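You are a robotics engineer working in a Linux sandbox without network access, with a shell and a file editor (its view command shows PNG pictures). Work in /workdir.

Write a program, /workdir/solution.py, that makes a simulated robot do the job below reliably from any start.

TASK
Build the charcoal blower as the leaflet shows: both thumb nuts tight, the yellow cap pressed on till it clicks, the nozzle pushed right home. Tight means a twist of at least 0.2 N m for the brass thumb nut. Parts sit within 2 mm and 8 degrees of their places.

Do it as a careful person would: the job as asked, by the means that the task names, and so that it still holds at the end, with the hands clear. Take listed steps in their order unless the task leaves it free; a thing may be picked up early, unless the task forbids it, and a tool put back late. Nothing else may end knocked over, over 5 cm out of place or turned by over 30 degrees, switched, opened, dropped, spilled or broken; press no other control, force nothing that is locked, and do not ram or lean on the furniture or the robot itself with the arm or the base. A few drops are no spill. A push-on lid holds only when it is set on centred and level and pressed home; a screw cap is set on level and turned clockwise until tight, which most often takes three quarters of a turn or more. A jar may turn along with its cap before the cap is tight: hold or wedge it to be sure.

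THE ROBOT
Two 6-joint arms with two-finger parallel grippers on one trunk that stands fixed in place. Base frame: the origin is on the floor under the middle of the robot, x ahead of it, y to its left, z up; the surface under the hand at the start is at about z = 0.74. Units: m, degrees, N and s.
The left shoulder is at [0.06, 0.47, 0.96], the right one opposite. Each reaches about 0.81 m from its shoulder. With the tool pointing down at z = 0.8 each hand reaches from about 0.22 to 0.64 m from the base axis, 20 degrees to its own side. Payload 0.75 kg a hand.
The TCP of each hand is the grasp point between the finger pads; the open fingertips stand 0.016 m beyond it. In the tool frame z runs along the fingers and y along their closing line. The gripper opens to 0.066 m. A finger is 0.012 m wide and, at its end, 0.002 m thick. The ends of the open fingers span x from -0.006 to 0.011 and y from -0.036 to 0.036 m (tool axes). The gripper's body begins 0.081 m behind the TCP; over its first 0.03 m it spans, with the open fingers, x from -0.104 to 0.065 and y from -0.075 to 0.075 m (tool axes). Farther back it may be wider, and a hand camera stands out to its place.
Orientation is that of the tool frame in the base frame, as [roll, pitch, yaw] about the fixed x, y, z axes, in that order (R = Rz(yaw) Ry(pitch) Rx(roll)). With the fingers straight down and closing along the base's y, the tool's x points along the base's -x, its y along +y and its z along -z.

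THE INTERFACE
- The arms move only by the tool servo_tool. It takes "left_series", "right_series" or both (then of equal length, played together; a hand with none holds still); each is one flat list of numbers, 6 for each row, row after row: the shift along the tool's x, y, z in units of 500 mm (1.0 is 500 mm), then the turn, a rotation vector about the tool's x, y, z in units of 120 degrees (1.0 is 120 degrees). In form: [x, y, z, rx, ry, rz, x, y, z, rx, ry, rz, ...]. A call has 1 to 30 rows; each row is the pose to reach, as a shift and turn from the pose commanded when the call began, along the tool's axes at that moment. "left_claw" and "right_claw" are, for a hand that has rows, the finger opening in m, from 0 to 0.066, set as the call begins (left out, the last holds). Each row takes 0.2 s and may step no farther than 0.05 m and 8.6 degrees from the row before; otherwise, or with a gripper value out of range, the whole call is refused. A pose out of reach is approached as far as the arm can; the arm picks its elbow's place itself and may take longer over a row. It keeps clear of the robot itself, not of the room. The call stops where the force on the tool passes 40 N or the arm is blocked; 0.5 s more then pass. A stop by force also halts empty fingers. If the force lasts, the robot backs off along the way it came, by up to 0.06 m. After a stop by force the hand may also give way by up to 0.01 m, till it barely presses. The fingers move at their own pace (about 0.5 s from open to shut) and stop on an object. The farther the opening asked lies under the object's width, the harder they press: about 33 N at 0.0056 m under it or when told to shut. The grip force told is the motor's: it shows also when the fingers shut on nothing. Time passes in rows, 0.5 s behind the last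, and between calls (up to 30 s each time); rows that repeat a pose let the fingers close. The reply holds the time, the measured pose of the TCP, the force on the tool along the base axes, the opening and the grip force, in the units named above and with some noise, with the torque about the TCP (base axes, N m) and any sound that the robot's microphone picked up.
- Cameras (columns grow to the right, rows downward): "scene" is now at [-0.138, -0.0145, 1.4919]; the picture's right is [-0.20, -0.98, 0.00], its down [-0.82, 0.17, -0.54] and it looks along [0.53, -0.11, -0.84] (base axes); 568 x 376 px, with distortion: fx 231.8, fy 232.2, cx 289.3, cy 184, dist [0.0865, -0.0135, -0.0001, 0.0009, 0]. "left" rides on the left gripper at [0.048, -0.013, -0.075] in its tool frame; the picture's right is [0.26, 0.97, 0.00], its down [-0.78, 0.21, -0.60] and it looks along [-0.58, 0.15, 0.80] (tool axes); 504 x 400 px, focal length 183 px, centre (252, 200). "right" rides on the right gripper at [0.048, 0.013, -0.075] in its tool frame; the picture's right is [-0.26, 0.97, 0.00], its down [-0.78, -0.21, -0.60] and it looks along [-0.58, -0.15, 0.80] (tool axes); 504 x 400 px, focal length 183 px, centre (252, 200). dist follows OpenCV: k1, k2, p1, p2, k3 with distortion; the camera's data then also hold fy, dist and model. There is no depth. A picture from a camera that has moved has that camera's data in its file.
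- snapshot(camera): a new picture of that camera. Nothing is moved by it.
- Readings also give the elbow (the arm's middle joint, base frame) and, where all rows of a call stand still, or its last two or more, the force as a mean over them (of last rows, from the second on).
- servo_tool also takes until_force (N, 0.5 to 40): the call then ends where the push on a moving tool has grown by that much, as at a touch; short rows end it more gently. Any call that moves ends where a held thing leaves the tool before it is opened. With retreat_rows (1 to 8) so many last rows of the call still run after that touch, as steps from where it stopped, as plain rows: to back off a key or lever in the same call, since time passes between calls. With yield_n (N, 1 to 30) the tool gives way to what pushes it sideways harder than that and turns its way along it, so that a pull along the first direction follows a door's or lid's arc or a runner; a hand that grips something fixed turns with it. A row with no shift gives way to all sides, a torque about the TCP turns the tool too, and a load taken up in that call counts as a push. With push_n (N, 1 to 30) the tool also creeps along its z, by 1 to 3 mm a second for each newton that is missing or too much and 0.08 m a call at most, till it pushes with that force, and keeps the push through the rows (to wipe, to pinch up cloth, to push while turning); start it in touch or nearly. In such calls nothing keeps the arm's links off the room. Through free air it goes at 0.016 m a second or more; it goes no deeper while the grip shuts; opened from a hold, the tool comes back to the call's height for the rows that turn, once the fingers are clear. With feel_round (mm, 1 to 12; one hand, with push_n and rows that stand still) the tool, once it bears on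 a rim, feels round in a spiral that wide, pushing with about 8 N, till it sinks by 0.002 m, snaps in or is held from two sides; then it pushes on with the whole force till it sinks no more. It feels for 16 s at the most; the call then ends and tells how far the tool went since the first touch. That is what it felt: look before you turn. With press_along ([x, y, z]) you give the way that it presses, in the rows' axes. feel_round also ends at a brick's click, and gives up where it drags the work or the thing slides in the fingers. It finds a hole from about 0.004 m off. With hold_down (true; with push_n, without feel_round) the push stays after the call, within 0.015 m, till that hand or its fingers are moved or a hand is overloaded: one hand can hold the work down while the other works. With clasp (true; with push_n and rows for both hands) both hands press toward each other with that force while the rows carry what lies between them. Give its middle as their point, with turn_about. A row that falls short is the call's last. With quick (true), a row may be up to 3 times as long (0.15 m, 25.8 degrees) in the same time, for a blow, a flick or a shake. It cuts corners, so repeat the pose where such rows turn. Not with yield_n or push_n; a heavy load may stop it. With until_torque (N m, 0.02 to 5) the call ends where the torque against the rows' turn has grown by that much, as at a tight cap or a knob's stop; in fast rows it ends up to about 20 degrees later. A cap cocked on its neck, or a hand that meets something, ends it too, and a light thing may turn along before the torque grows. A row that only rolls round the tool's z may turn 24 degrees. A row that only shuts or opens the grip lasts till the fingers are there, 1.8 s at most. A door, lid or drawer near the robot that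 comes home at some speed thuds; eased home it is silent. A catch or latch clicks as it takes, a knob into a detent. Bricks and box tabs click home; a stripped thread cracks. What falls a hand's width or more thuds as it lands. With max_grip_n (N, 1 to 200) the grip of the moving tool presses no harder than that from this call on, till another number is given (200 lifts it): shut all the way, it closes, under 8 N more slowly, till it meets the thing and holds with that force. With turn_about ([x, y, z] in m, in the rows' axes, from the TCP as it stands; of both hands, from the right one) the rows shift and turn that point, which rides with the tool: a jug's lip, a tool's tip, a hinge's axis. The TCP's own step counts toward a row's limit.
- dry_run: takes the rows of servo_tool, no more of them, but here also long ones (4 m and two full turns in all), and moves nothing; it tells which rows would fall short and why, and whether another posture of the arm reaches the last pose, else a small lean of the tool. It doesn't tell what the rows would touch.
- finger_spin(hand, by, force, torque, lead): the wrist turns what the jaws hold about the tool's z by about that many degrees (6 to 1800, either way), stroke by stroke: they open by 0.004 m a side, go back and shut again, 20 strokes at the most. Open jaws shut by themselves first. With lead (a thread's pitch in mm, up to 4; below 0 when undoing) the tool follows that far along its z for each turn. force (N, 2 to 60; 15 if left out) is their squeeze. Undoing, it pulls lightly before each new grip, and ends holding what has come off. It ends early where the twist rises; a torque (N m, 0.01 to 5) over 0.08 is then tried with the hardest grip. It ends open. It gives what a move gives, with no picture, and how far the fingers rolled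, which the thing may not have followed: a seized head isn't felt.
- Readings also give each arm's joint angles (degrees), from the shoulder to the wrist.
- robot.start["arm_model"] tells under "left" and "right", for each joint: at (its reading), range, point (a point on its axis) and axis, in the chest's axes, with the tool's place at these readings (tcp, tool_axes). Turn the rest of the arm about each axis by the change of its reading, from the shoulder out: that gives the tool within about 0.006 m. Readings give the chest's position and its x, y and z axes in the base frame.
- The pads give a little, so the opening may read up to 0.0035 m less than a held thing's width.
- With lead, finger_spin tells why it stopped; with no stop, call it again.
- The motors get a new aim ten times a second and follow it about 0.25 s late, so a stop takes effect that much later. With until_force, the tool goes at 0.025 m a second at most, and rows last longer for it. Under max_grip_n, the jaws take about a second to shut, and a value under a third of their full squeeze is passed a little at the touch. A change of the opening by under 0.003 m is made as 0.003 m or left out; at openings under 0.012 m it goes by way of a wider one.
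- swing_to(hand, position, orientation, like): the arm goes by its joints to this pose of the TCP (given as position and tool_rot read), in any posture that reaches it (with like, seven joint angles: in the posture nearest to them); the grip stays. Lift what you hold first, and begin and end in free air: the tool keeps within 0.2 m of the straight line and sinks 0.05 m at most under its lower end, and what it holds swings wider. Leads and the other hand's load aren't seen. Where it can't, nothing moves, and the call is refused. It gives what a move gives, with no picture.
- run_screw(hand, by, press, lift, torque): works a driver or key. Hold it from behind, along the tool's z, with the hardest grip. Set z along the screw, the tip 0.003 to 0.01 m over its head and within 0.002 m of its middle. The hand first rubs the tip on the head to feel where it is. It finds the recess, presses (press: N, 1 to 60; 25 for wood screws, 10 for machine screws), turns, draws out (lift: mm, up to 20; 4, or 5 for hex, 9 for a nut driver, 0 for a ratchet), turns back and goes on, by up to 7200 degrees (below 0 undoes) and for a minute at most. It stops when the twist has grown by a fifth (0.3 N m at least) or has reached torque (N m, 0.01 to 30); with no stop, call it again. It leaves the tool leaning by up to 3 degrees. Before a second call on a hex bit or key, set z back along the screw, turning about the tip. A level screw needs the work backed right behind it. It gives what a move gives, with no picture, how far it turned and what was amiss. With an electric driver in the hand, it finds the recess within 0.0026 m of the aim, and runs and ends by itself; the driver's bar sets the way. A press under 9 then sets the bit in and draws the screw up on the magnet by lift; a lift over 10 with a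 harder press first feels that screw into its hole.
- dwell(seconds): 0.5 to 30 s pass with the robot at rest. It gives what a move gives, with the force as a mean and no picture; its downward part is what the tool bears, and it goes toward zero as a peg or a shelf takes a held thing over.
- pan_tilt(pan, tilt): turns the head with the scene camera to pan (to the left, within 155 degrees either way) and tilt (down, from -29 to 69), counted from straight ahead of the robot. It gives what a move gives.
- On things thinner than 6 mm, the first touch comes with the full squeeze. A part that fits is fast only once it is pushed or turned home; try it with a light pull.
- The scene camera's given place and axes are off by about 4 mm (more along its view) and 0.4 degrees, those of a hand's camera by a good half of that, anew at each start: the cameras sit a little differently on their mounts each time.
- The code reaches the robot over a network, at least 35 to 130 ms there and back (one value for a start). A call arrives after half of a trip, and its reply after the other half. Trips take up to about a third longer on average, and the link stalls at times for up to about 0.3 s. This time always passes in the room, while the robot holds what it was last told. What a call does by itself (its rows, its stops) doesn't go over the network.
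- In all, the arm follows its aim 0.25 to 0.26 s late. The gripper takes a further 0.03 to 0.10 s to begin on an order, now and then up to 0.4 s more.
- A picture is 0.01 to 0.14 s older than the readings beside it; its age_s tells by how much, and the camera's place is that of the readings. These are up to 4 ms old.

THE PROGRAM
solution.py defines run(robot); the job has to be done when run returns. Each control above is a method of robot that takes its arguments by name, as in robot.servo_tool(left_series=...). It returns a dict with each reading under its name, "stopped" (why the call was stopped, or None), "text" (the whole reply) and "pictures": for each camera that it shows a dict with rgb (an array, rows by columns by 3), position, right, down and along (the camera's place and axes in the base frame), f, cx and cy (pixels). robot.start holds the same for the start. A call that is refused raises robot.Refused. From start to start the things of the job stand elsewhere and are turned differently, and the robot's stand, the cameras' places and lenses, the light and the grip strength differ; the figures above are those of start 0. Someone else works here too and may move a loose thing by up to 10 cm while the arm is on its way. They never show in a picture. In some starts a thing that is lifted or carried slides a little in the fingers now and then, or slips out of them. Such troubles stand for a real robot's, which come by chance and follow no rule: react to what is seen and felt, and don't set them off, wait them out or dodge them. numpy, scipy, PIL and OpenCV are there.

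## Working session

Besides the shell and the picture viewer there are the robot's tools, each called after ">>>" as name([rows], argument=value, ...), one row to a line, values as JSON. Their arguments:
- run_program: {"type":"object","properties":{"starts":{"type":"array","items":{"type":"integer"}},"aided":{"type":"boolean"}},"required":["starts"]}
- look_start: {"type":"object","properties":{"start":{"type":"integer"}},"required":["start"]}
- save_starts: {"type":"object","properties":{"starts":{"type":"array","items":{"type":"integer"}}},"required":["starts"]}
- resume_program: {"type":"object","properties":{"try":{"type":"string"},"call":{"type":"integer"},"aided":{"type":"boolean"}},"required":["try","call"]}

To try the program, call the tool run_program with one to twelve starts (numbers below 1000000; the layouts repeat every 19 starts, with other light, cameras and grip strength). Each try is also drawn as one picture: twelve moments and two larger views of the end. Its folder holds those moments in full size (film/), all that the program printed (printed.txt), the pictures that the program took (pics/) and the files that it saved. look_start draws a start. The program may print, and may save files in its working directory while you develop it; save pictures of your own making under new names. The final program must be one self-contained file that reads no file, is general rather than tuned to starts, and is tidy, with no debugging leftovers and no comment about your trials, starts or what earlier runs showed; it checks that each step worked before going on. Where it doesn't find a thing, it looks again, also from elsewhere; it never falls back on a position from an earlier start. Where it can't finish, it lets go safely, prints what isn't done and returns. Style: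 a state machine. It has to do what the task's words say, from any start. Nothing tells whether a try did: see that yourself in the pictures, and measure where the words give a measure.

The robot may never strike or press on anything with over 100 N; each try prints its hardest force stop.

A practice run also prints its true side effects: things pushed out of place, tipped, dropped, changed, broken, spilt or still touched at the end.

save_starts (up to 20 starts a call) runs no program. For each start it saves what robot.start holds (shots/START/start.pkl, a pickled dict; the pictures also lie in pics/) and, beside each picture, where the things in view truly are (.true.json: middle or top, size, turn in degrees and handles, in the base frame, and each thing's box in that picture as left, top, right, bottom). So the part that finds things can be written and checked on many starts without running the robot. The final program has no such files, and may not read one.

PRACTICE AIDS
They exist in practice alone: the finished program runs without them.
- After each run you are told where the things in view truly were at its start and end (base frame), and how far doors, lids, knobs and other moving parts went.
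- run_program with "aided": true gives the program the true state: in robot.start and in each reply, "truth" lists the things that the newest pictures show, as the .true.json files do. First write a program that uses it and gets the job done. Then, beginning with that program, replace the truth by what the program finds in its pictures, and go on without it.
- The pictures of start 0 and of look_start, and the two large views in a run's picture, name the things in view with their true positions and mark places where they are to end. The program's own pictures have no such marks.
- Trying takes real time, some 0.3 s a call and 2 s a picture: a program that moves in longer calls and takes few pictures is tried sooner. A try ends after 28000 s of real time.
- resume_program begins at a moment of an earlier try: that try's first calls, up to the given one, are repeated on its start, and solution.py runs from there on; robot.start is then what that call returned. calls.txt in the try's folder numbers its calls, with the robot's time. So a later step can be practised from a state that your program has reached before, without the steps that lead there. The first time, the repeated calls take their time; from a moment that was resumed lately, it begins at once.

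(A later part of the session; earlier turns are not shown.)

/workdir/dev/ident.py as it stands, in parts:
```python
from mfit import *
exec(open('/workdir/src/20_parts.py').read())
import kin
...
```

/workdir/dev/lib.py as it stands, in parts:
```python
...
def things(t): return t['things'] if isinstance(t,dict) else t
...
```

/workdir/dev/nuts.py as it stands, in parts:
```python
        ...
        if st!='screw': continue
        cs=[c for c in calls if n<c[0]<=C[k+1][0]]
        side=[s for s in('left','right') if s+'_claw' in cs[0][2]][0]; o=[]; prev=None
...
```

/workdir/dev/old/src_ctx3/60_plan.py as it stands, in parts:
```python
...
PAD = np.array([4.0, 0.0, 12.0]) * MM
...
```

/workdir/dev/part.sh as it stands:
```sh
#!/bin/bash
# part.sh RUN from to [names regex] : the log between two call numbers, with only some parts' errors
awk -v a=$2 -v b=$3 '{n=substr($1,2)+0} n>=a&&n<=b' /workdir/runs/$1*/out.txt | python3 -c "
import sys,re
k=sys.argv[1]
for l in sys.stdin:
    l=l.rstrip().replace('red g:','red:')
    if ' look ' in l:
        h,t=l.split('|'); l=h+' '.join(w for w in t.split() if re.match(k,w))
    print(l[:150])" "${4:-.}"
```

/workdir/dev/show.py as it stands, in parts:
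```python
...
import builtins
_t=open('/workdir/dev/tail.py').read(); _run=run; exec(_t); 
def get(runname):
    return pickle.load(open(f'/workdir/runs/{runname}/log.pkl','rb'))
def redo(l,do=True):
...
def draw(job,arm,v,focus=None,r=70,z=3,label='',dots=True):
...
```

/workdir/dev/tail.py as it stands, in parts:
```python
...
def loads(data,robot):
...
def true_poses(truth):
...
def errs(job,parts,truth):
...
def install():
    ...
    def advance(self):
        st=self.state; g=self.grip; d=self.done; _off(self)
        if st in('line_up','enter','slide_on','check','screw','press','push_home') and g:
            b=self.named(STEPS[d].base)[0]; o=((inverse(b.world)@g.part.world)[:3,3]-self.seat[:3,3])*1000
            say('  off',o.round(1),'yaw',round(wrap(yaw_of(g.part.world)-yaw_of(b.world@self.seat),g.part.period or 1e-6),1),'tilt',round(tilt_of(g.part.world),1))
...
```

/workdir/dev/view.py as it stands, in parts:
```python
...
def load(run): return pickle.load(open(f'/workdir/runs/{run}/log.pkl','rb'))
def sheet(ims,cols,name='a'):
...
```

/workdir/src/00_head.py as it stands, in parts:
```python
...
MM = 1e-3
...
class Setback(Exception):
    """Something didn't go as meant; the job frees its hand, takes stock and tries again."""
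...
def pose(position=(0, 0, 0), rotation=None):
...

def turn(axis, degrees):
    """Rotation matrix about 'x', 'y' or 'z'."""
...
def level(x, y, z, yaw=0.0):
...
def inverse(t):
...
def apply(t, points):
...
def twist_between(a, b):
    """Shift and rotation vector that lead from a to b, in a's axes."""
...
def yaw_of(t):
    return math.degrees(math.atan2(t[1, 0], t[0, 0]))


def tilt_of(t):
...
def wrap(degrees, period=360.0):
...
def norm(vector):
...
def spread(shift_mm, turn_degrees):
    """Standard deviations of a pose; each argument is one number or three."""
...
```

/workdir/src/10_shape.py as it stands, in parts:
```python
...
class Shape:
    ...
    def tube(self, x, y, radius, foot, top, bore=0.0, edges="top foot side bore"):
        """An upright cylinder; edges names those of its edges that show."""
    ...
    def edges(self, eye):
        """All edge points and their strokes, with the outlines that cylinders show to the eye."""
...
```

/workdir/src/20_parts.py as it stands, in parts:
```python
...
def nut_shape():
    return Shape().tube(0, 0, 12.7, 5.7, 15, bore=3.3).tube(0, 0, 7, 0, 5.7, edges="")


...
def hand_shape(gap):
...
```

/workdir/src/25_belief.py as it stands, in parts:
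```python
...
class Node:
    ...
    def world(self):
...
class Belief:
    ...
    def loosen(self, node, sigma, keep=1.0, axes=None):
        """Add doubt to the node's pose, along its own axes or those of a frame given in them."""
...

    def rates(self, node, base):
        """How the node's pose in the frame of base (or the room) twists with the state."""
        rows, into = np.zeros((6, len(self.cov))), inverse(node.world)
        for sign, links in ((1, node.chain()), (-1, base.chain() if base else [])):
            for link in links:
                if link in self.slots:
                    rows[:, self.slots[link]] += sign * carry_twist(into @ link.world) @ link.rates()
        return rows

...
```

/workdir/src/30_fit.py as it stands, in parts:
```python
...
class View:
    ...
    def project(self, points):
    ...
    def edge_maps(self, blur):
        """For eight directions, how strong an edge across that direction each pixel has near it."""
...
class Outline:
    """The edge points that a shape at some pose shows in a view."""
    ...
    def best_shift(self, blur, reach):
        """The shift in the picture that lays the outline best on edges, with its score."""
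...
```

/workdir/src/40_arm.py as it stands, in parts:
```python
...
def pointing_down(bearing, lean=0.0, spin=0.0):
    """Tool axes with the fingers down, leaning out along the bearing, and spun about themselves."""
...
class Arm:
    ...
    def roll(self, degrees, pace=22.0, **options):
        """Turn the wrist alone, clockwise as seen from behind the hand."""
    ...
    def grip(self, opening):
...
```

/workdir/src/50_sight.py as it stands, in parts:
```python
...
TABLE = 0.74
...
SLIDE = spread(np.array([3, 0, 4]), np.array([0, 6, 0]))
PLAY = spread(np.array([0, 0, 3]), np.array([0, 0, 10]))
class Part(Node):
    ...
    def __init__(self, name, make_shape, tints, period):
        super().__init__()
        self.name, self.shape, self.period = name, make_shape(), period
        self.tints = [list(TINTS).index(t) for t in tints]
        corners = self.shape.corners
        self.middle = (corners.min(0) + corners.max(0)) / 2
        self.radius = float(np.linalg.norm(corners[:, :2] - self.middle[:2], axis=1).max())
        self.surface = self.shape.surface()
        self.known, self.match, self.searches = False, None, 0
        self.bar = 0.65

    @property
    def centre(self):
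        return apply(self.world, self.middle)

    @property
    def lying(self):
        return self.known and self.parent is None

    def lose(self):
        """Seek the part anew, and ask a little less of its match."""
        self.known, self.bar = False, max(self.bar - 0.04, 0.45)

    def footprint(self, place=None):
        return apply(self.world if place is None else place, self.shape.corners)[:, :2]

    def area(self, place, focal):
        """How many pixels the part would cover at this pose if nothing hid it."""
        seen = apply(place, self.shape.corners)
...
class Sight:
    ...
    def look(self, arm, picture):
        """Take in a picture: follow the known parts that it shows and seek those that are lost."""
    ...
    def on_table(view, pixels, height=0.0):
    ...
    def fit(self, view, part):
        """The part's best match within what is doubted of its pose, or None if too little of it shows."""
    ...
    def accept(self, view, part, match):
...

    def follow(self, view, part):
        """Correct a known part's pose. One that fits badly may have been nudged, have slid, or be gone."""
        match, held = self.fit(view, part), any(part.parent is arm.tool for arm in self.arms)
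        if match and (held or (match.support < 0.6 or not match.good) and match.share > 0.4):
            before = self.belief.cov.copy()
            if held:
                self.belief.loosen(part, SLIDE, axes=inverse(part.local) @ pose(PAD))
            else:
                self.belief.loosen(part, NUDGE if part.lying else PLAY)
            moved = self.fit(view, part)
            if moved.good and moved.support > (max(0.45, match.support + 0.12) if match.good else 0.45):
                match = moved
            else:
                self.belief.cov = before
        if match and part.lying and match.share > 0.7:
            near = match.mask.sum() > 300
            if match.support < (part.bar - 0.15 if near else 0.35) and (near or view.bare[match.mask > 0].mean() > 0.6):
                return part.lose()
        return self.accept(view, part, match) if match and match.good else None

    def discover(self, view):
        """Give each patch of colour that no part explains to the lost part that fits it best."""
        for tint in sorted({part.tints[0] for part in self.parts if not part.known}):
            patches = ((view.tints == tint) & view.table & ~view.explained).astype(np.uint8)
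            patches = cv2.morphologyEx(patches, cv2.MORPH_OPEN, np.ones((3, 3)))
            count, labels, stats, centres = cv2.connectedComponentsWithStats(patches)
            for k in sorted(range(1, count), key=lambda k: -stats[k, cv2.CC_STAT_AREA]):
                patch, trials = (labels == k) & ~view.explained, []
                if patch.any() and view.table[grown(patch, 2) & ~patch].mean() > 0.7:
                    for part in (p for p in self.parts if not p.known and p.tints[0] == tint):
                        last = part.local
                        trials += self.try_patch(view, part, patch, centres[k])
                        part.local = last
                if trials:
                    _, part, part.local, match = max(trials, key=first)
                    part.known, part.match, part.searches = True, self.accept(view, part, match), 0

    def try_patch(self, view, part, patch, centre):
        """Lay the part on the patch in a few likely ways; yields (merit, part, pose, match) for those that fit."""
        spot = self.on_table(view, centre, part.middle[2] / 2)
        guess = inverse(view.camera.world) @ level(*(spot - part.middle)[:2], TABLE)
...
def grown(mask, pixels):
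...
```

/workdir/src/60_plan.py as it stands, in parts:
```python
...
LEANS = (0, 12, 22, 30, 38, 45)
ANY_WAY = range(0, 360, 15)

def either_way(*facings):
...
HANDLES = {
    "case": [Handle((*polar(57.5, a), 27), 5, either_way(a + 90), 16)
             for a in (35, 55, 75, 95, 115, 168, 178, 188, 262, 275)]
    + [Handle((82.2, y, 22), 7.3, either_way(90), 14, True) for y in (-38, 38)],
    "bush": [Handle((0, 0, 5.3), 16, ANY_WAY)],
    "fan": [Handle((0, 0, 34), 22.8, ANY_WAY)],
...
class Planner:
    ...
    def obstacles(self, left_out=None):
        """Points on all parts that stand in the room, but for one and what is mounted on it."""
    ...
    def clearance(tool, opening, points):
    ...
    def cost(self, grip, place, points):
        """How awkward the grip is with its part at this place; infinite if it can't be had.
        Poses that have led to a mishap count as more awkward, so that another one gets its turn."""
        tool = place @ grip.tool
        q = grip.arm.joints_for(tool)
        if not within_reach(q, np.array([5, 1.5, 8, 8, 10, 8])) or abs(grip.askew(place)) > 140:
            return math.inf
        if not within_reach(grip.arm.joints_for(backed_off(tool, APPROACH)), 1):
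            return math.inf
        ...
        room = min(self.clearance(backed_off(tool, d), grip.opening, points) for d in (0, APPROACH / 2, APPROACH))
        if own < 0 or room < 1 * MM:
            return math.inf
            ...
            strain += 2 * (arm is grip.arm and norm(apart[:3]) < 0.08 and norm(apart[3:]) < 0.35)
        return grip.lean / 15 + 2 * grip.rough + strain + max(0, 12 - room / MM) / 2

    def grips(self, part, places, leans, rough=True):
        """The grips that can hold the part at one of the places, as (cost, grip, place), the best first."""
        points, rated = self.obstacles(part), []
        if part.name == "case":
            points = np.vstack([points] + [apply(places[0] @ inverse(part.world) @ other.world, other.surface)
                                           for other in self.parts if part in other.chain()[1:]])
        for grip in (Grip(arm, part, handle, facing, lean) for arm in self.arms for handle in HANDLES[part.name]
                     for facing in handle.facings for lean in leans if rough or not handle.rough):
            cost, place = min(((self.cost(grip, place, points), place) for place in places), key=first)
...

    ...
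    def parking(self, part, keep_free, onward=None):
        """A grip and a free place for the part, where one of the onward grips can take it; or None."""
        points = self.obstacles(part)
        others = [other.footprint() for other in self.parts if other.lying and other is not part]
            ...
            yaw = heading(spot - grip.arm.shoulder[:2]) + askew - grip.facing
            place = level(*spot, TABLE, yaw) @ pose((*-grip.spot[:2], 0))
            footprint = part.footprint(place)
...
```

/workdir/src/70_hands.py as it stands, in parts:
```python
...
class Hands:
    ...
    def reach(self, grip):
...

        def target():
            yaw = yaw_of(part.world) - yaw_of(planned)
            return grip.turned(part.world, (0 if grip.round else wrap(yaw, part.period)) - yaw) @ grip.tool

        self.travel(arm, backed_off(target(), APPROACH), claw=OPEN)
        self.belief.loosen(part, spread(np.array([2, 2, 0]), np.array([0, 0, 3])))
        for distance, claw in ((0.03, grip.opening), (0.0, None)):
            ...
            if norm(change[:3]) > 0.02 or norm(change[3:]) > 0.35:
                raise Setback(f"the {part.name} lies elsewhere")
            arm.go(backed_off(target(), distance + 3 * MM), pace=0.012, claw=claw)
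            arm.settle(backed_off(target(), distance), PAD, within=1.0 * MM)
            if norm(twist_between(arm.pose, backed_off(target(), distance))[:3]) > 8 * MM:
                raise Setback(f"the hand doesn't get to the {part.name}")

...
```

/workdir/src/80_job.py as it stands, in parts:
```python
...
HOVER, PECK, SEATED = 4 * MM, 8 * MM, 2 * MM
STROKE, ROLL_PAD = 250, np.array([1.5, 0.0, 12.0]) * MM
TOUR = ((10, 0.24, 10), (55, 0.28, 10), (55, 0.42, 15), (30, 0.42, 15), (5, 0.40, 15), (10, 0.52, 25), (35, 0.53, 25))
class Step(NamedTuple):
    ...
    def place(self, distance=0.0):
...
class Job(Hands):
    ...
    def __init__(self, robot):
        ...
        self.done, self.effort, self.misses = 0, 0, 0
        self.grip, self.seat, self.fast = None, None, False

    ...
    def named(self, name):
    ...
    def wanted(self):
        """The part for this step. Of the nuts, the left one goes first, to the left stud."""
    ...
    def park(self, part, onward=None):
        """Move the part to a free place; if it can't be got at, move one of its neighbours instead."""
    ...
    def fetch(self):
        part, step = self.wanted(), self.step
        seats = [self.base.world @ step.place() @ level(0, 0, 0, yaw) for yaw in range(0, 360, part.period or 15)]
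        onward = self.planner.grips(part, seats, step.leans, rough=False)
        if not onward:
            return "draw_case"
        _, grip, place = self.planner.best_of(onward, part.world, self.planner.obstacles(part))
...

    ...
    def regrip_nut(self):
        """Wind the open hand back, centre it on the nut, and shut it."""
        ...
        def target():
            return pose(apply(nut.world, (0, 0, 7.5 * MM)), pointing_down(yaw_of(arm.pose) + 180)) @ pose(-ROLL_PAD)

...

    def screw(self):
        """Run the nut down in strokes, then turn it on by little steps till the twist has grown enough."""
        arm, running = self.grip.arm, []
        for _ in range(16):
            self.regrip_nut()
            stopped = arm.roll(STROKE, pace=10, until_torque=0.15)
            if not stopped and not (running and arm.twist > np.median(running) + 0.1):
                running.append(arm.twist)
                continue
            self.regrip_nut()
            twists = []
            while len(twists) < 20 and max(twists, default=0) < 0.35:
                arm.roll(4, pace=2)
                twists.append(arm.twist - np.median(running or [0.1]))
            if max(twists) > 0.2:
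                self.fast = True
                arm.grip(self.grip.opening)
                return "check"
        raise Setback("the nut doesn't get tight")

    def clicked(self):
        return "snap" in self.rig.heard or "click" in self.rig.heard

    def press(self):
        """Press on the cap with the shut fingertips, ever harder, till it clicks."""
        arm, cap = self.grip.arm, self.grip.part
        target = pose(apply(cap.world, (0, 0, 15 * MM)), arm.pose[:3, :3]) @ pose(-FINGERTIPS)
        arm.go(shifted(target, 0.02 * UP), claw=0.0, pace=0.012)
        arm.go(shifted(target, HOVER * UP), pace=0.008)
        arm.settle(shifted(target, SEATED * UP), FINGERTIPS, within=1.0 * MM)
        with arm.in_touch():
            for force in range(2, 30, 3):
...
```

```bash
cd /workdir; python3 dev/brief.py 037
```

```text
037_start113 -red <search@2> cap~ cran~ nut~ case~ bush fan sf sf <line_up@195> <line_up@220> plat plat <line_up@301> nut <line_up@345> tq nut sf <line_up@488> tq LEFT LEFT <recover@601> tq crea sf sf red cran <line_up@747> <line_up@757> cap SNAP nozz BUILT 
   [863] done real 1153 sim 1242 looks 191
  
037_start114 <search@2> cap~ case~ bush fan plat plat <line_up@192> <line_up@208> sf nut tq nut nut LEFT {line_up: nut has slipped in fingers.} <recover@376> nut sf tq crea sf <line_up@545> sf red red LEFT {line_up: red gear has slipped in fingers.} <recover@610> red sf cran cap SNAP <search@718> <search@750> <search@782> <search@814> 
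   [816] >> Not done: the nozzle.
   
   [816] done real 1086 sim 1180 looks 200
  
037_start115 -cream <search@2> nut~ crea~ cran~ case~ bush fan sf plat nut <line_up@244> tq nut nut sf tq crea sf red red cran cap SNAP nozz nozz BUILT 
   [738] done real 1036 sim 1090 looks 161
  
037_start116 -red <search@2> red~ nut~ case~ bush fan sf <line_up@159> plat sf plat nut tq nut tq crea red sf cran <line_up@591> cap <line_up@633> sf SNAP nozz BUILT 
   [723] done real 1071 sim 1067 looks 160
  
037_start117 -cream <search@2> -cream nut~ nut~ cap~ fan~ case~ bush sf <line_up@167> fan <line_up@218> plat sf plat nut <line_up@330> sf tq nut sf tq crea <line_up@598> sf <line_up@619> {enter: cream gear doesn't go on.} <recover@632> crea <search@666> <search@698> red sf red cran cap <line_up@852> SNAP nozz nozz BUILT 
   [955] done real 1181 sim 1364 looks 226
  
037_start118 <search@2> nut~ bush~ cap~ case~ bush fan sf <line_up@171> plat nut <line_up@253> sf sf tq nut tq crea sf <line_up@531> red cran cran sf cap SNAP nozz BUILT 
   [736] done real 966 sim 1066 looks 165
  
037_start119 -cream <search@2> crea~ cran~ -red <search@68> cap~ -plate <search@93> nut~ case~ bush sf bush -plate sf fan sf plat nut tq nut nut tq crea red sf red cran cap <line_up@679> SNAP nozz sf BUILT 
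   [754] done real 1080 sim 1168 looks 170
  
037_start120 <search@2> cran~ -cream <search@50> nut~ -cream <search@73> cap~ {clear_way: cap lies elsewhere.} <recover@79> -cap <search@82> cap~ case~ bush bush fan plat sf plat nut tq nut -red <search@384> nut <line_up@419> <line_up@435> tq crea red sf sf cran sf cap SNAP nozz nozz BUILT 
   [790] done real 1137 sim 1191 looks 177
  
037_start121 <search@2> crea~ bush~ case~ bush sf fan plat {fetch: fingers missed plate.} <recover@181> plat sf plat nut -cream tq -cap <search@355> nut LEFT {fetch: nut has slipped in fingers.} <recover@372> -nut <search@375> <search@405> <search@437> <search@469> <search@501> 
   [503] >> Not done: the nut, the cream gear, the red gear, the crank, the cap, the nozzle.
   
   [503] done real 610 sim 770 looks 141
  
037_start122 <search@2> cran~ -nozzle <search@52> cap~ nut~ crea~ case~ bush bush sf <line_up@213> sf fan sf sf plat {fetch: plate lies elsewhere.} <recover@300> plat -nut sf nut sf tq nut nut <line_up@516> sf <line_up@540> tq crea red cran cap SNAP nozz nozz sf <line_up@835> BUILT 
   [873] done real 1055 sim 1256 looks 186
  
037_start123 <search@2> -red red~ cap~ bush~ case~ -cream <search@104> bush sf fan <line_up@173> plat nut tq nut -nozzle <search@363> nut tq crea sf red cran cran cap SNAP nozz BUILT 
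   [691] done real 1005 sim 1115 looks 159
  
037_start124 <search@2> -cream crea~ nut~ cran~ LEFT {clear_way: crank has slipped in fingers.} <recover@82> cran~ cap~ {clear_way: cap lies elsewhere.} <recover@117> cap~ case~ bush fan -cream <search@222> plat LEFT {line_up: plate has slipped in fingers.} <recover@245> plat sf nut <line_up@319> tq nut nut LEFT {line_up: nut has slipped in fingers.} <recover@463> <search@466> nut LEFT {fetch: nut has slipped in fingers.} <recover@483> nut LEFT {line_up: nut has slipped in fingers.} <recover@500> nut tq crea sf <line_up@662> red sf cran cap SNAP nozz nozz BUILT 
   [865] done real 1070 sim 1227 looks 187
  
```

```bash
cd /workdir/dev; cat > try.py <<'E'
"""try.py RUN part look... : all trials of discovery near the true part"""
from show import *
r=glob.glob('/workdir/runs/'+sys.argv[1].replace('_','_start'))[0].split('/')[-1]; name=sys.argv[2].replace('_',' '); L=get(r)['looks']; ims=[]
for i in map(int,sys.argv[3:]):
    l=L[i]; job=loads(l['job'],None); pic=dict(l['pic']); pic['rgb']=cv2.imdecode(pic['rgb'],1); arm=[a for a in job.rig.arms if a.side==l['side']][0]; S=job.sight
    T=[T for k,T,_ in true_poses(l['truth']) if k==name]
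    if not T: continue
    part=[p for p in job.named(name) if not p.known or len(job.named(name))==1][0]; part.known=False; T=min(T,key=lambda T:T[2,3])
    S.discover=lambda v:None; v=S.look(arm,pic); px=v.project(apply(inverse(v.camera.world)@T,part.middle))
    if not((px>0).all() and (px<v.size).all()): continue
    patches=cv2.morphologyEx(((v.tints==part.tints[0])&v.table&~v.explained).astype(np.uint8),cv2.MORPH_OPEN,np.ones((3,3)))
    n,lab,st,ce=cv2.connectedComponentsWithStats(patches); o=[]
    for k in range(1,n):
        if norm(ce[k]-px)<40:
            patch=lab==k; F=S.fit; ms=[]
            S.fit=lambda v,p:(ms.append(F(v,p)),ms[-1])[1]
            res=list(S.try_patch(v,part,patch,ce[k])); S.fit=F
            o.append(f"[n{patch.sum()} w{v.table[grown(patch,2)&~patch].mean():.2f} "+' '.join(f"s{m.support:.2f}c{m.colour:.2f}h{m.share:.2f}v{(patch&grown(m.mask,2)).sum()/patch.sum():.2f}" for m in ms if m)+f" ok{len(res)}]")
    print(i,l['side'],'bar %.2f'%part.bar,*o)
    part.known=False; im=draw(job,arm,v,apply(T,part.middle),60,2.5,str(i)); v.rgb=v.rgb.copy(); v.rgb[patches>0]=(255,0,0); ims+=[im,draw(job,arm,v,apply(T,part.middle),60,2.5,str(i),False)]
sheet(ims[:12],4)
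E
python3 try.py 037_114 nozzle $(seq 0 15)
```

```text
0 left bar 0.65
1 right bar 0.65 [n1694 w0.64  ok0]
2 right bar 0.65
3 right bar 0.65
4 right bar 0.65 [n1613 w0.55  ok0]
5 right bar 0.65 [n263 w0.46 s0.57c0.82h0.99v0.71 s0.46c0.55h0.69v0.89 ok0]
6 right bar 0.65 [n9 w0.85  ok0]
7 right bar 0.65
8 right bar 0.65
9 left bar 0.65 [n56 w0.55  ok0] [n88 w0.65  ok0]
10 left bar 0.65 [n15 w1.00  ok0] [n262 w0.59  ok0]
11 left bar 0.65
13 left bar 0.65
```

View /workdir/viz/a.png

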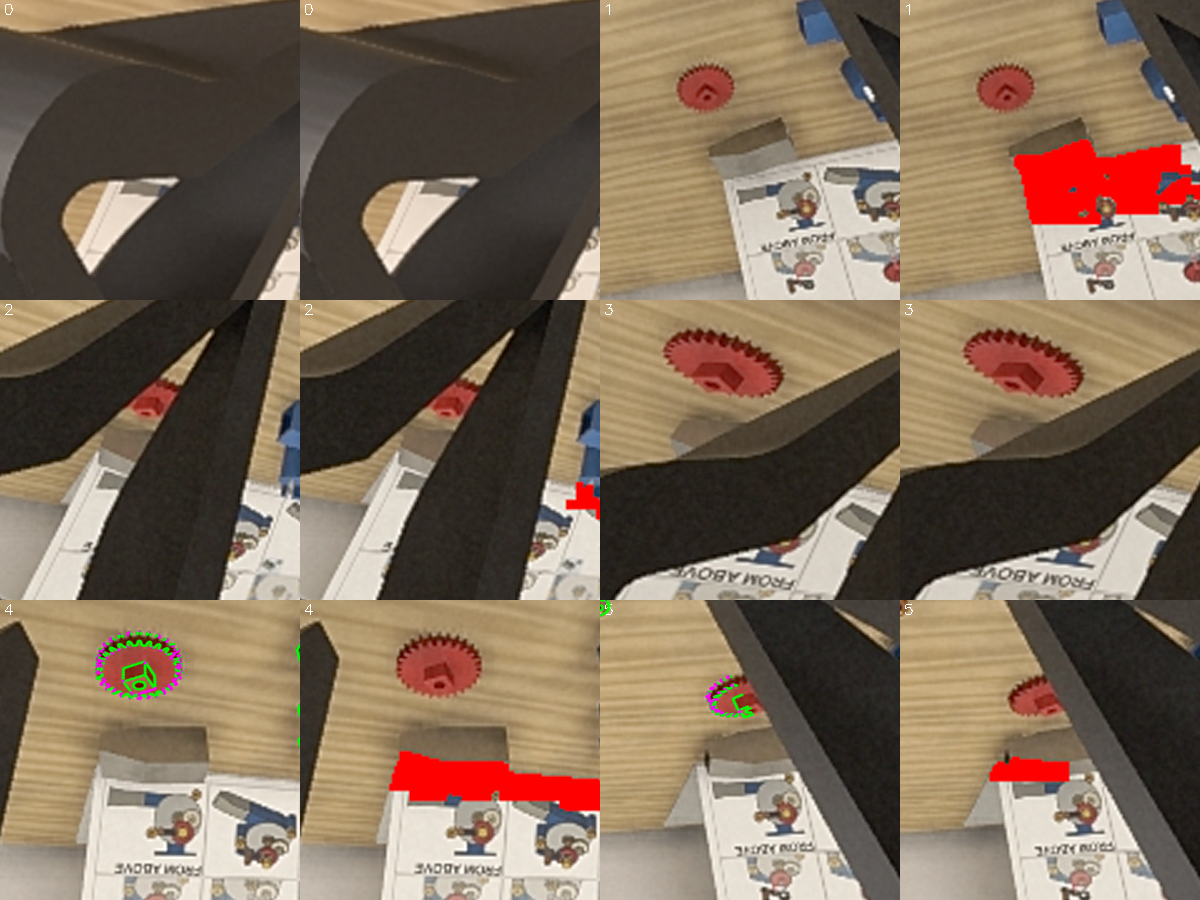

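```bash
cd /workdir/dev; ./part.sh 037_start121 355 385 'nut' | grep -v '== take_st'; ./part.sh 037_start113 585 625 nut | cut -c1-140; python3 nuts.py 037_start113; ./part.sh 037_start121 168 186 'plate'
```

```text
[355]  look 80 l -cap nut:4,0,-0
[355]   off [-0.2 -0.  -0. ] yaw -0.0 tilt 0.9
[355] == search t=546
[359]  look 81 r +cream gear +cap 
[359] == fetch t=555
[359] take nut left lean 30 askew -38  [0.48 0.16]
[363]  look 82 l nut:5,2,-0
[367]  look 83 l nut:5,2,-0
[370]   gap 23.7 of 25.4
[372] servo_tool stopped in row 5 (left hand): the held thing left the tool; the commanded pose is now the measured one
[372] >> Setback in fetch: the nut has slipped in the fingers.
[372] == recover t=579
[375]  look 84 l -nut 
[375] == search t=582
[377]  look 85 l 
[379]  look 86 l 
[381]  look 87 l 
[383]  look 88 l 
[385]  look 89 l 
[601] servo_tool stopped in row 2 (right hand): the held thing left the tool; the commanded pose is now the measured one
[601] >> Setback in screw: the right arm was stopped in row 2 (right hand): the held thing left the tool; the commanded pose is now the meas
[601]   off [ 0.3 -0.2  0.1] yaw -0.0 tilt 0.8
[601] == recover t=897
[604]  look 127 r nut:4,0,0
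[604] == take_stock t=900
[604] == check t=900
[606]  look 128 r nut:4,1,0
[606]   off [ 0.3 -0.2  0.2] yaw -0.0 tilt 0.8
[606] == screw t=902
[611]  look 129 r nut:5,2,0
[618] servo_tool stopped in row 3 (right hand): the torque grew by the amount asked; the commanded pose is now the measured one
[622]  look 130 r nut:4,2,-0
113 l g22 0.06 0.09 0.07 0.10 0.06 0.09 0.07 0.10 0.10 -0.21*-97 19 18 24 33 32 33 34 28 25 16 17 18 29 29 31 22 20 18 13 22 | z 44.0 44.0
113 r g22 0.12 0.06 0.09 0.06 0.09 0.10 0.13 0.04 -0.21*116 25 29 30 27 22 14 17 18 21 34 41 22 12 21 30 39 4 | z 44.0 44.0
113 r g22 -0.16*-110 14 15 23 33 36 34 14 27 25 27 4 40 23 24 24 51 | z 44.0 44.0
[169]  look 45 l plate:6,1,0,-83d
[174]  look 46 l plate:6,1,0,-83d
[181] >> Setback in fetch: the fingers missed the plate.
[181] == recover t=255
[184]  look 47 l +plate plate:5,0,0,-0d
[184] == take_stock t=258
[184] == fetch t=258
[184] take plate left lean 38 askew 24  [0.69 0.37]
[186]  look 48 l plate:5,0,0,-0d
```

```bash
cd /workdir/dev; python3 - <<'E'
from show import *
L=get('037_start121')['looks']; ims=[]
for i in (83,84,85):
    l=L[i]; job,arm,pic,v=redo(l); t=[t for t in things(l['truth']) if t['name']=='brass thumb nut' and t['centre'][2]<0.77]
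    print(i,t and {k:t[0][k] for k in('centre','tilt','yaw','size')})
    if t: ims.append(draw(job,arm,v,np.array(t[0]['centre']),45,3.3,str(i)))
for i in (45,46):
    job,arm,pic,v=redo(L[i]); p=job.named('plate')[0]; print(p.match.support,p.match.share,p.bar); ims.append(draw(job,arm,v,p.centre,149,1,str(i)))
sheet([cv2.resize(i,(300,300)) for i in ims],5)
E
grep -n "+plate" ../runs/037_start121/out.txt | cut -c1-170; python3 - <<'E'
import pickle
C=pickle.load(open('/workdir/runs/037_start113/log.pkl','rb'))['calls']
for c in C:
    if 590<=c[0]<=602: print(c[0],round(c[3]['right_finger_gap']*1000,1),round(c[3]['right_joint angles'][-1]),c[3]['right_moment'][2],c[3]['right_gripper_force'])
E
```

```text
83 {'centre': [0.475, 0.155, 0.747], 'tilt': 0, 'yaw': 39.0, 'size': [0.025, 0.025, 0.015]}
84 {'centre': [0.465, 0.143, 0.75], 'tilt': 42, 'yaw': -43.0, 'size': [0.025, 0.025, 0.015]}
85 {'centre': [0.465, 0.143, 0.75], 'tilt': 42, 'yaw': -43.0, 'size': [0.025, 0.025, 0.015]}
0.5153272873492838 0.9914154682029798 0.65
0.5294900443336548 0.9454094570686791 0.65
12:[20]  look 9 l +plate | plate:6,3,0,-85d
92:[184]  look 47 l +plate | plate:5,0,0,-0d
590 23.6 -101 0.14 22.2
591 23.2 -97 0.17 21.6
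592 23.2 -93 0.18 22.5
593 23.2 -89 0.21 22.3
594 22.6 -85 0.34 21.8
595 22.6 -81 0.41 21.8
596 22.3 -77 0.22 22.0
597 21.4 -73 0.12 22.4
598 21.1 -69 0.21 22.3
599 20.5 -65 0.3 22.2
600 20.5 -61 0.39 22.0
601 0.0 -57 0.04 15.9
602 12.1 -57 -0.01 0.0
```

View /workdir/viz/a.png

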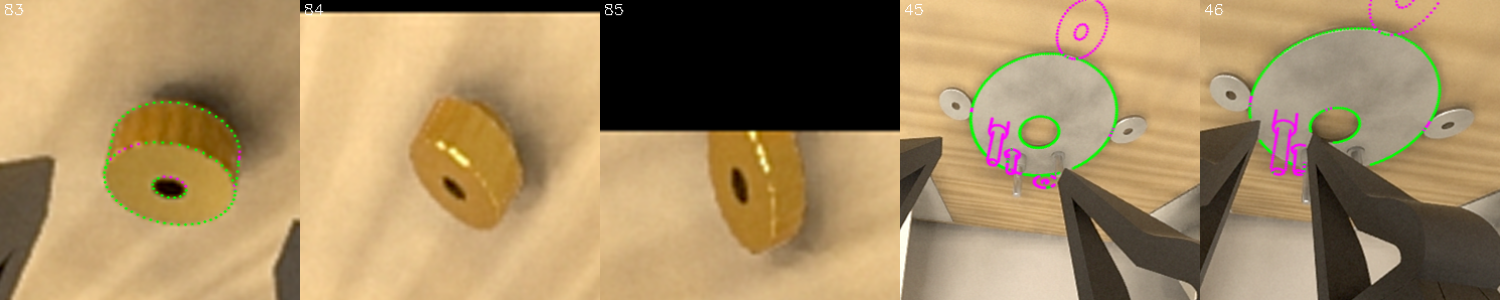

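```bash
cd /workdir/dev; cat > t_close.py <<'E'
from show import *
from multiprocessing import Pool
import collections
def one(r):
    out=[]; L=get(r)['looks']
    for i,l in enumerate(L):
        if l['state'] not in('fetch','clear_way','draw_case'): continue
        job=loads(l['job'],None); pic=dict(l['pic']); pic['rgb']=cv2.imdecode(pic['rgb'],1); arm=[a for a in job.rig.arms if a.side==l['side']][0]; S=job.sight
        near=[p for p in job.parts if p.lying and norm(p.centre-arm.camera.world[:3,3])<0.2]
        for p in job.parts:
            if not hasattr(p,'bar'): p.bar=0.65
        S.follow=lambda v,p:None; S.discover=lambda v:None; v=S.look(arm,pic); TP=true_poses(l['truth'])
        for p in near:
            m=S.fit(v,p); c=[T for k,T,_ in TP if k==p.name]
            if m and m.share>0.7 and c:
                T=min(c,key=lambda T:norm(T[:3,3]-p.world[:3,3])); d=apply(m.place,p.middle)
                out.append((p.name,m.support,norm(T[:3,3]-p.world[:3,3]),wrap(yaw_of(p.world)-yaw_of(T),p.period or 1e-6),r[-3:],i,m.share,norm(d)))
    return out
if __name__=='__main__':
    rs=[d.split('/')[-1] for a in sys.argv[1:] for d in sorted(glob.glob(f'/workdir/runs/{a}*'))]
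    R=sum(Pool(2).map(one,rs,1),[]); pickle.dump(R,open('/tmp/close.pkl','wb'))
    for n in sorted({r[0] for r in R}):
        g=[r for r in R if r[0]==n and r[2]<0.025]; a=[r for r in g if abs(r[3])<4]; b=[r for r in g if abs(r[3])>=4]
        print(n,len(a),np.percentile([r[1] for r in a],[0,3,10,50]).round(2),'| wrong yaw',len(b),b and np.percentile([r[1] for r in b],[0,50,100]).round(2),[(r[4],r[5]) for r in sorted(a,key=lambda r:r[1])[:3]])
E
time OMP_NUM_THREADS=1 python3 t_close.py 037
```

```text
bush 55 [0.73 0.73 0.75 0.8 ] | wrong yaw 0 [] [('113', 32), ('119', 44), ('122', 40)]
cap 122 [0.76 0.79 0.81 0.86] | wrong yaw 0 [] [('118', 88), ('119', 144), ('120', 152)]
case 21 [0.69 0.72 0.77 0.82] | wrong yaw 0 [] [('113', 28), ('121', 25), ('120', 33)]
crank 69 [0.69 0.7  0.76 0.81] | wrong yaw 0 [] [('122', 38), ('115', 84), ('120', 134)]
cream gear 44 [0.75 0.78 0.82 0.86] | wrong yaw 12 [0.75 0.8  0.82] [('117', 26), ('120', 32), ('117', 36)]
fan 32 [0.64 0.68 0.7  0.78] | wrong yaw 0 [] [('119', 18), ('119', 34), ('120', 49)]
nozzle 56 [0.56 0.57 0.66 0.82] | wrong yaw 0 [] [('117', 176), ('113', 27), ('113', 105)]
nut 153 [0.69 0.72 0.75 0.8 ] | wrong yaw 0 [] [('114', 17), ('120', 22), ('120', 72)]
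plate 27 [0.77 0.77 0.79 0.83] | wrong yaw 2 [0.52 0.52 0.53] [('120', 58), ('120', 59), ('120', 61)]
red gear 67 [0.67 0.71 0.74 0.83] | wrong yaw 0 [] [('123', 64), ('119', 122), ('123', 65)]
real	1m25.548s
user	2m18.231s
sys	0m1.207s
```

```bash
cd /workdir; cat > /tmp/sub.py <<'E'
def sub(f,a,b):
    f='/workdir/'+f; s=open(f).read(); assert s.count(a)==1,(f,a,s.count(a)); open(f,'w').write(s.replace(a,b))
def between(f,a,b,new):
    f='/workdir/'+f; s=open(f).read(); i=s.index(a); j=s.index(b,i) if b else len(s); open(f,'w').write(s[:i]+new+s[j:])
E
PYTHONPATH=/tmp python3 - <<'E'
from sub import *
sub('src/00_head.py',"math.atan2(t[1, 0], t[0, 0])","math.atan2(-t[0, 1], t[1, 1])")
sub('src/80_job.py',"pointing_down(yaw_of(arm.pose) + 180)","pointing_down(yaw_of(arm.pose))")
sub('src/20_parts.py',"tube(0, 0, 7, 0, 5.7","tube(0, 0, 6.5, 0, 5.7")
open('src/20_parts.py','a').write('''
# The tilts, about their y, at which the small round parts can come to lie after a fall.
TIPPED = {"nut": (42, 90), "cap": (90,), "bush": (90,)}
''')
sub('src/25_belief.py','''    def rates(self, node, base):''','''    def jog(self, node, sigma, keep=1.0):
        """Add doubt to the node's pose along the room's axes."""
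        self.loosen(node, sigma, keep, pose(rotation=node.world[:3, :3].T))

    def rates(self, node, base):''')
f='src/50_sight.py'
sub(f,'''    def lose(self):''','''    @property
    def tipped(self):
        return self.lying and tilt_of(self.world) > 20

    def resting(self, tilt, spot):
        """The part's pose when it lies at a tilt, counted from the point of the table under a spot of it."""
        axes = turn("y", tilt)
        return pose((*-(axes @ spot)[:2], -(self.shape.corners @ axes[2]).min()), axes)

    def lose(self):''')
between(f,"    def follow(self",None,'''    def follow(self, view, part):
        """Correct a known part's pose. One that fits badly may have been nudged, have slid, or be gone."""
        match, held = self.fit(view, part), any(part.parent is arm.tool for arm in self.arms)
        if match and (held or (match.support < 0.6 or not match.good) and match.share > 0.4):
            before = self.belief.cov.copy()
            if held:
                self.belief.loosen(part, SLIDE, axes=inverse(part.local) @ pose(PAD))
            else:
                self.belief.jog(part, NUDGE if part.lying else PLAY)
            moved = self.fit(view, part)
            if moved.good and moved.support > (max(0.45, match.support + 0.12) if match.good else 0.45):
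                match = moved
            else:
                self.belief.cov = before
        if match and part.lying and match.share > 0.7:
            near = norm(match.place[:3, 3]) < 0.2
            if near and part.period and part.name != "case":
                match = self.best_turn(view, part, match)
            gone = match.support < 0.35 and view.bare[match.mask > 0].mean() > 0.6
            if gone or near and match.support < part.bar - 0.07:
                part.lose()
        return self.accept(view, part, match) if match and match.good and part.known else None

    def best_turn(self, view, part, match):
        """From near by, tell apart the turns of a part that look much the same from afar."""
        kept = part.local, self.belief.cov.copy()
        for other in self.lay(view, part, apply(view.camera.world @ match.place, part.middle), 4):
            if other.good and other.support > match.support + 0.025:
                match, kept = other, (part.local, self.belief.cov.copy())
        part.local, self.belief.cov = kept
        return match

    def discover(self, view):
        """Give each patch of colour that no part explains to the lost part that fits it best."""
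        for tint in sorted({part.tints[0] for part in self.parts if not part.known}):
            lost = [part for part in self.parts if not part.known and part.tints[0] == tint]
            for patch in patches(view, tint, cut_too=any(part.searches for part in lost)):
                trials = []
                for part in (part for part in lost if not part.known):
                    last = part.local
                    trials += self.try_patch(view, part, patch)
                    part.local = last
                if trials:
                    _, part, part.local, match = max(trials, key=first)
                    part.known, part.match, part.searches = True, self.accept(view, part, match), 0

    def try_patch(self, view, part, patch):
        """The ways in which the part explains the patch, as (merit, part, pose, match)."""
        spot = self.on_table(view, np.argwhere(patch).mean(0)[::-1], part.middle[2] / 2)
        guess = inverse(view.camera.world) @ level(*(spot - part.middle)[:2], TABLE)
        size = part.radius * view.focal / apply(guess, part.middle)[2]
        laden, trials = any(other.parent is part for other in self.parts), []
        fills = patch.sum() / part.area(guess, view.focal)
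        if size < min(6.5, 0.6 * part.radius / MM) or not (0.1 if laden else 0.2) < fills < 2:
            return trials
        for tilts in ((0,), TIPPED.get(part.name, ()) if size > 10 else ()):
            for match in self.lay(view, part, spot, round(3 + (0.6 if laden else 0.35) * size), tilts):
                inner, outer = grown(match.mask, 2), grown(match.mask, 4)
                covered = (patch & inner).sum() / patch.sum()
                alone = laden or match.share > 0.75 and (view.tints[outer & ~inner] == 0).mean() > 0.4
                if alone and covered > 0.9 and match.colour > 0.5 and match.support > part.bar:
                    trials.append((match.support * covered * (1 + match.colour), part, part.local, match))
        return trials

    def lay(self, view, part, spot, reach, tilts=(0,)):
        """Set the part afresh on the table, within reach pixels of a spot and turned in the few ways
        that lay it best on edges. Yields its match for each."""
        into, screens = inverse(view.camera.world), self.screens(view)
        middle = apply(into, (*spot[:2], TABLE + part.middle[2]))
        blur = float(np.clip(round(part.radius * view.focal / middle[2] / 40), 1, 3))
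        for tilt in tilts:
            rest, scored = part.resting(tilt, part.middle), []
            for yaw in range(0, 360, 10) if tilt else range(0, part.period or 1, 3 if part.period < 360 else 5):
                outline = Outline(view, part.shape, into @ level(*spot[:2], TABLE, yaw) @ rest, screens)
                score, shift = outline.best_shift(blur, reach)
                x, y, _ = self.on_table(view, view.project(middle) + shift, part.middle[2])
                scored.append((score, level(x, y, TABLE, yaw) @ rest))
            peaks = [entry for k, entry in enumerate(scored)
                     if entry[0] >= max(scored[k - 1][0], scored[(k + 1) % len(scored)][0])]
            for _, part.local in sorted(peaks, key=first, reverse=True)[:3]:
                self.belief.jog(part, FRESHLY_TIPPED if tilt else FRESH, keep=0.0)
                if match := self.fit(view, part):
                    yield match


def grown(mask, pixels):
    return cv2.dilate(mask.astype(np.uint8), np.ones((2 * pixels + 1, 2 * pixels + 1))) > 0


def patches(view, tint, cut_too):
    """The unexplained patches of a tint on the table, the largest first; then, if asked, their pieces between edges."""
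    areas = [(view.tints == tint) & view.table]
    if cut_too:
        areas.append(areas[0] & (np.max(view.edge_maps(0), 0) < 0.5))
    for area in areas:
        area = cv2.morphologyEx((area & ~view.explained).astype(np.uint8), cv2.MORPH_OPEN, np.ones((3, 3)))
        count, labels, stats, _ = cv2.connectedComponentsWithStats(area)
        for k in sorted(range(1, count), key=lambda k: -stats[k, cv2.CC_STAT_AREA]):
            patch = (labels == k) & ~view.explained
            rim = grown(patch, 3) & ~patch
            if patch.any() and view.table[rim].mean() > 0.65 and (view.tints[rim] == 0).mean() > 0.1:
                yield patch
''')
sub(f,'''NUDGE = ''','''FRESH = spread(np.array([15, 15, 0.2]), np.array([0.2, 0.2, 4]))
FRESHLY_TIPPED = spread(np.array([15, 15, 0.7]), np.array([2, 2, 7]))
NUDGE = ''')
f='src/60_plan.py'
sub(f,"ANY_WAY = range(0, 360, 15)","RIGHTING_LEANS = range(-75, 91, 15)\nANY_WAY = range(0, 360, 15)")
sub(f,"        if own < 0 or room < 1 * MM:","        lowest = apply(tool, hand_shape(grip.opening).corners)[:, 2].min()\n        if own < 0 or room < 1 * MM or lowest < TABLE - 0.5 * MM:")
sub(f,"return grip.lean / 15 +","return abs(grip.lean) / 15 +")
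sub(f,'''        points, rated = self.obstacles(part), []
''','''        points, handles, rated = self.obstacles(part), HANDLES[part.name], []
        if part.tipped:
            handles, leans = [handles[0]._replace(facings=either_way(0), rough=True)], RIGHTING_LEANS
''')
sub(f,"for handle in HANDLES[part.name]\n","for handle in handles\n")
sub(f,"            place = level(*spot, TABLE, yaw) @ pose((*-grip.spot[:2], 0))","            place = level(*spot, TABLE, yaw) @ part.resting(max(0, grip.lean - 45, -35 - grip.lean), grip.spot)")
sub(f,'''where one of the onward grips can take it; or None."""''','''where one of the onward grips can take it; or None.
        A tipped part is set down as upright as the hand can lean, and falls the rest of the way."""''')
f='src/70_hands.py'
sub(f,"wrap(yaw, part.period))","wrap(yaw, part.period or 360))")
sub(f,"self.belief.loosen(part, spread(np.array([2, 2, 0]), np.array([0, 0, 3])))","self.belief.jog(part, spread(np.array([2, 2, 0]), np.array([0, 0, 3])))")
sub(f,'''                raise Setback(f"the {part.name} lies elsewhere")
''','''                raise Setback(f"the {part.name} lies elsewhere")
            if self.planner.clearance(target(), grip.opening, self.planner.obstacles(part)) < -1 * MM:
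                raise Setback(f"something lies in the way to the {part.name}")
''')
f='src/80_job.py'
sub(f,'''        part, step = self.wanted(), self.step
        seats''','''        part, step = self.wanted(), self.step
        if part.tipped:
            self.park(part)
            return "take_stock"
        seats''')
between(f,"    def screw(self):","    def clicked(self)",'''    def screw(self):
        """Run the nut down in strokes, till the twist rises over what the wrist needs by itself."""
        arm, running = self.grip.arm, []
        for _ in range(14):
            self.regrip_nut()
            stopped = arm.roll(STROKE, pace=10, until_torque=0.15)
            if stopped or running and arm.twist > self.idle_twist + 0.1:
                return "tighten"
            running.append(arm.twist)
            self.idle_twist = np.median(running + [0.1])
        raise Setback("the nut doesn't run down")

    def tighten(self):
        """Turn the nut on by little steps till it has borne well over the twist asked; grip anew if the pads slip."""
        arm, borne = self.grip.arm, 0.0
        for margin in (1.5, 1.5, 1.3, 1.15):
            self.regrip_nut()
            gap, twist = arm.gap, 0.0
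            for _ in range(20):
                arm.roll(4, pace=2)
                twist = arm.twist - self.idle_twist
                borne = max(borne, twist)
                if twist > 1.75 * TIGHT or arm.gap < gap - 1.5 * MM:
                    break
            if borne > margin * TIGHT:
                self.fast = True
                arm.grip(self.grip.opening)
                return "check"
        return "screw"

''')
sub(f,"            gap, twist = arm.gap, 0.0\n","            gap = arm.gap\n")
sub(f,"STROKE, ROLL_PAD = 250,","TIGHT, STROKE, ROLL_PAD = 0.2, 250,")
sub(f,"self.grip, self.seat, self.fast = None, None, False","self.grip, self.seat, self.fast, self.idle_twist = None, None, False, 0.1")
sub('dev/nuts.py',"cs=[c for c in calls if n<c[0]<=C[k+1][0]]","k+=C[k+1][1]=='tighten'; cs=[c for c in calls if n<c[0]<=C[k+1][0]]")
sub('dev/tail.py',"'screw','press'","'screw','tighten','press'")
sub('dev/try.py',"S.try_patch(v,part,patch,ce[k])","S.try_patch(v,part,patch)")
E
cd dev; cat > t_look.py <<'E'
"""t_look.py RUN look... [lose=part] [searches=1]: redo looks and tell what is found"""
from show import *
a=sys.argv[1:]; opt=dict(x.split('=') for x in a if '=' in x); a=[x for x in a if '=' not in x]
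r=glob.glob('/workdir/runs/'+a[0].replace('_','_start'))[0].split('/')[-1]; L=get(r)['looks']
for i in map(int,a[1:]):
    l=L[i]; job=loads(l['job'],None); pic=dict(l['pic']); pic['rgb']=cv2.imdecode(pic['rgb'],1); arm=[x for x in job.rig.arms if x.side==l['side']][0]
    for p in job.parts:
        if p.name==opt.get('lose','').replace('_',' ') and p.lying: p.known=False
        p.searches=int(opt.get('searches',p.searches))
    was={p:(p.known,p.world) for p in job.parts}; t=time.time(); job.sight.look(arm,pic)
    print(i,'%.1fs'%(time.time()-t),*[('+' if p.known else '-')+errs(job,[p],l['truth'])+(' s%.2f tilt%.0f'%(p.match.support,tilt_of(p.world)) if p.match else '') for p in was if was[p][0]!=p.known or p.known and norm(twist_between(was[p][1],p.world)[3:])>0.2])
E
python3 t_look.py 037_114 1 4 5 10 searches=1; python3 t_look.py 037_121 9 45 84 85 86 87 88 89;python3 t_look.py 037_116 0 1 2 3 4
```

```text
1 2.3s +nozzl:3,1,-0,-0d s0.70 tilt0 +nut:-1,-1,0 s0.82 tilt0
4 1.3s
5 0.6s
10 0.9s
9 1.3s +plate:7,3,0,-86d s0.72 tilt0
45 1.5s +plate:6,0,0,-0d s0.83 tilt0
84 1.2s +nut:0,-11,32,t42 s0.84 tilt42
85 0.6s +nut:7,7,10,t42 s0.81 tilt42
86 0.3s
87 0.6s
88 0.6s
89 0.6s
0 4.1s +fan:-10,-9,-0,-2d s0.66 tilt0 +red g:-19,-3,0,-1d s0.79 tilt0
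1 3.3s +crank:7,18,-0,1d s0.76 tilt0 -red g:-20,-3,0,-1d +nut:-2,19,0 s0.81 tilt0
2 4.4s +case:-5,12,0,1d s0.74 tilt0 +red g:-6,5,0,1d s0.71 tilt0
3 2.9s +cream:-6,3,0,-74d s0.80 tilt0 +cap:-5,3,-0 s0.87 tilt0
4 1.5s +nozzl:-7,3,0,0d s0.84 tilt0
```

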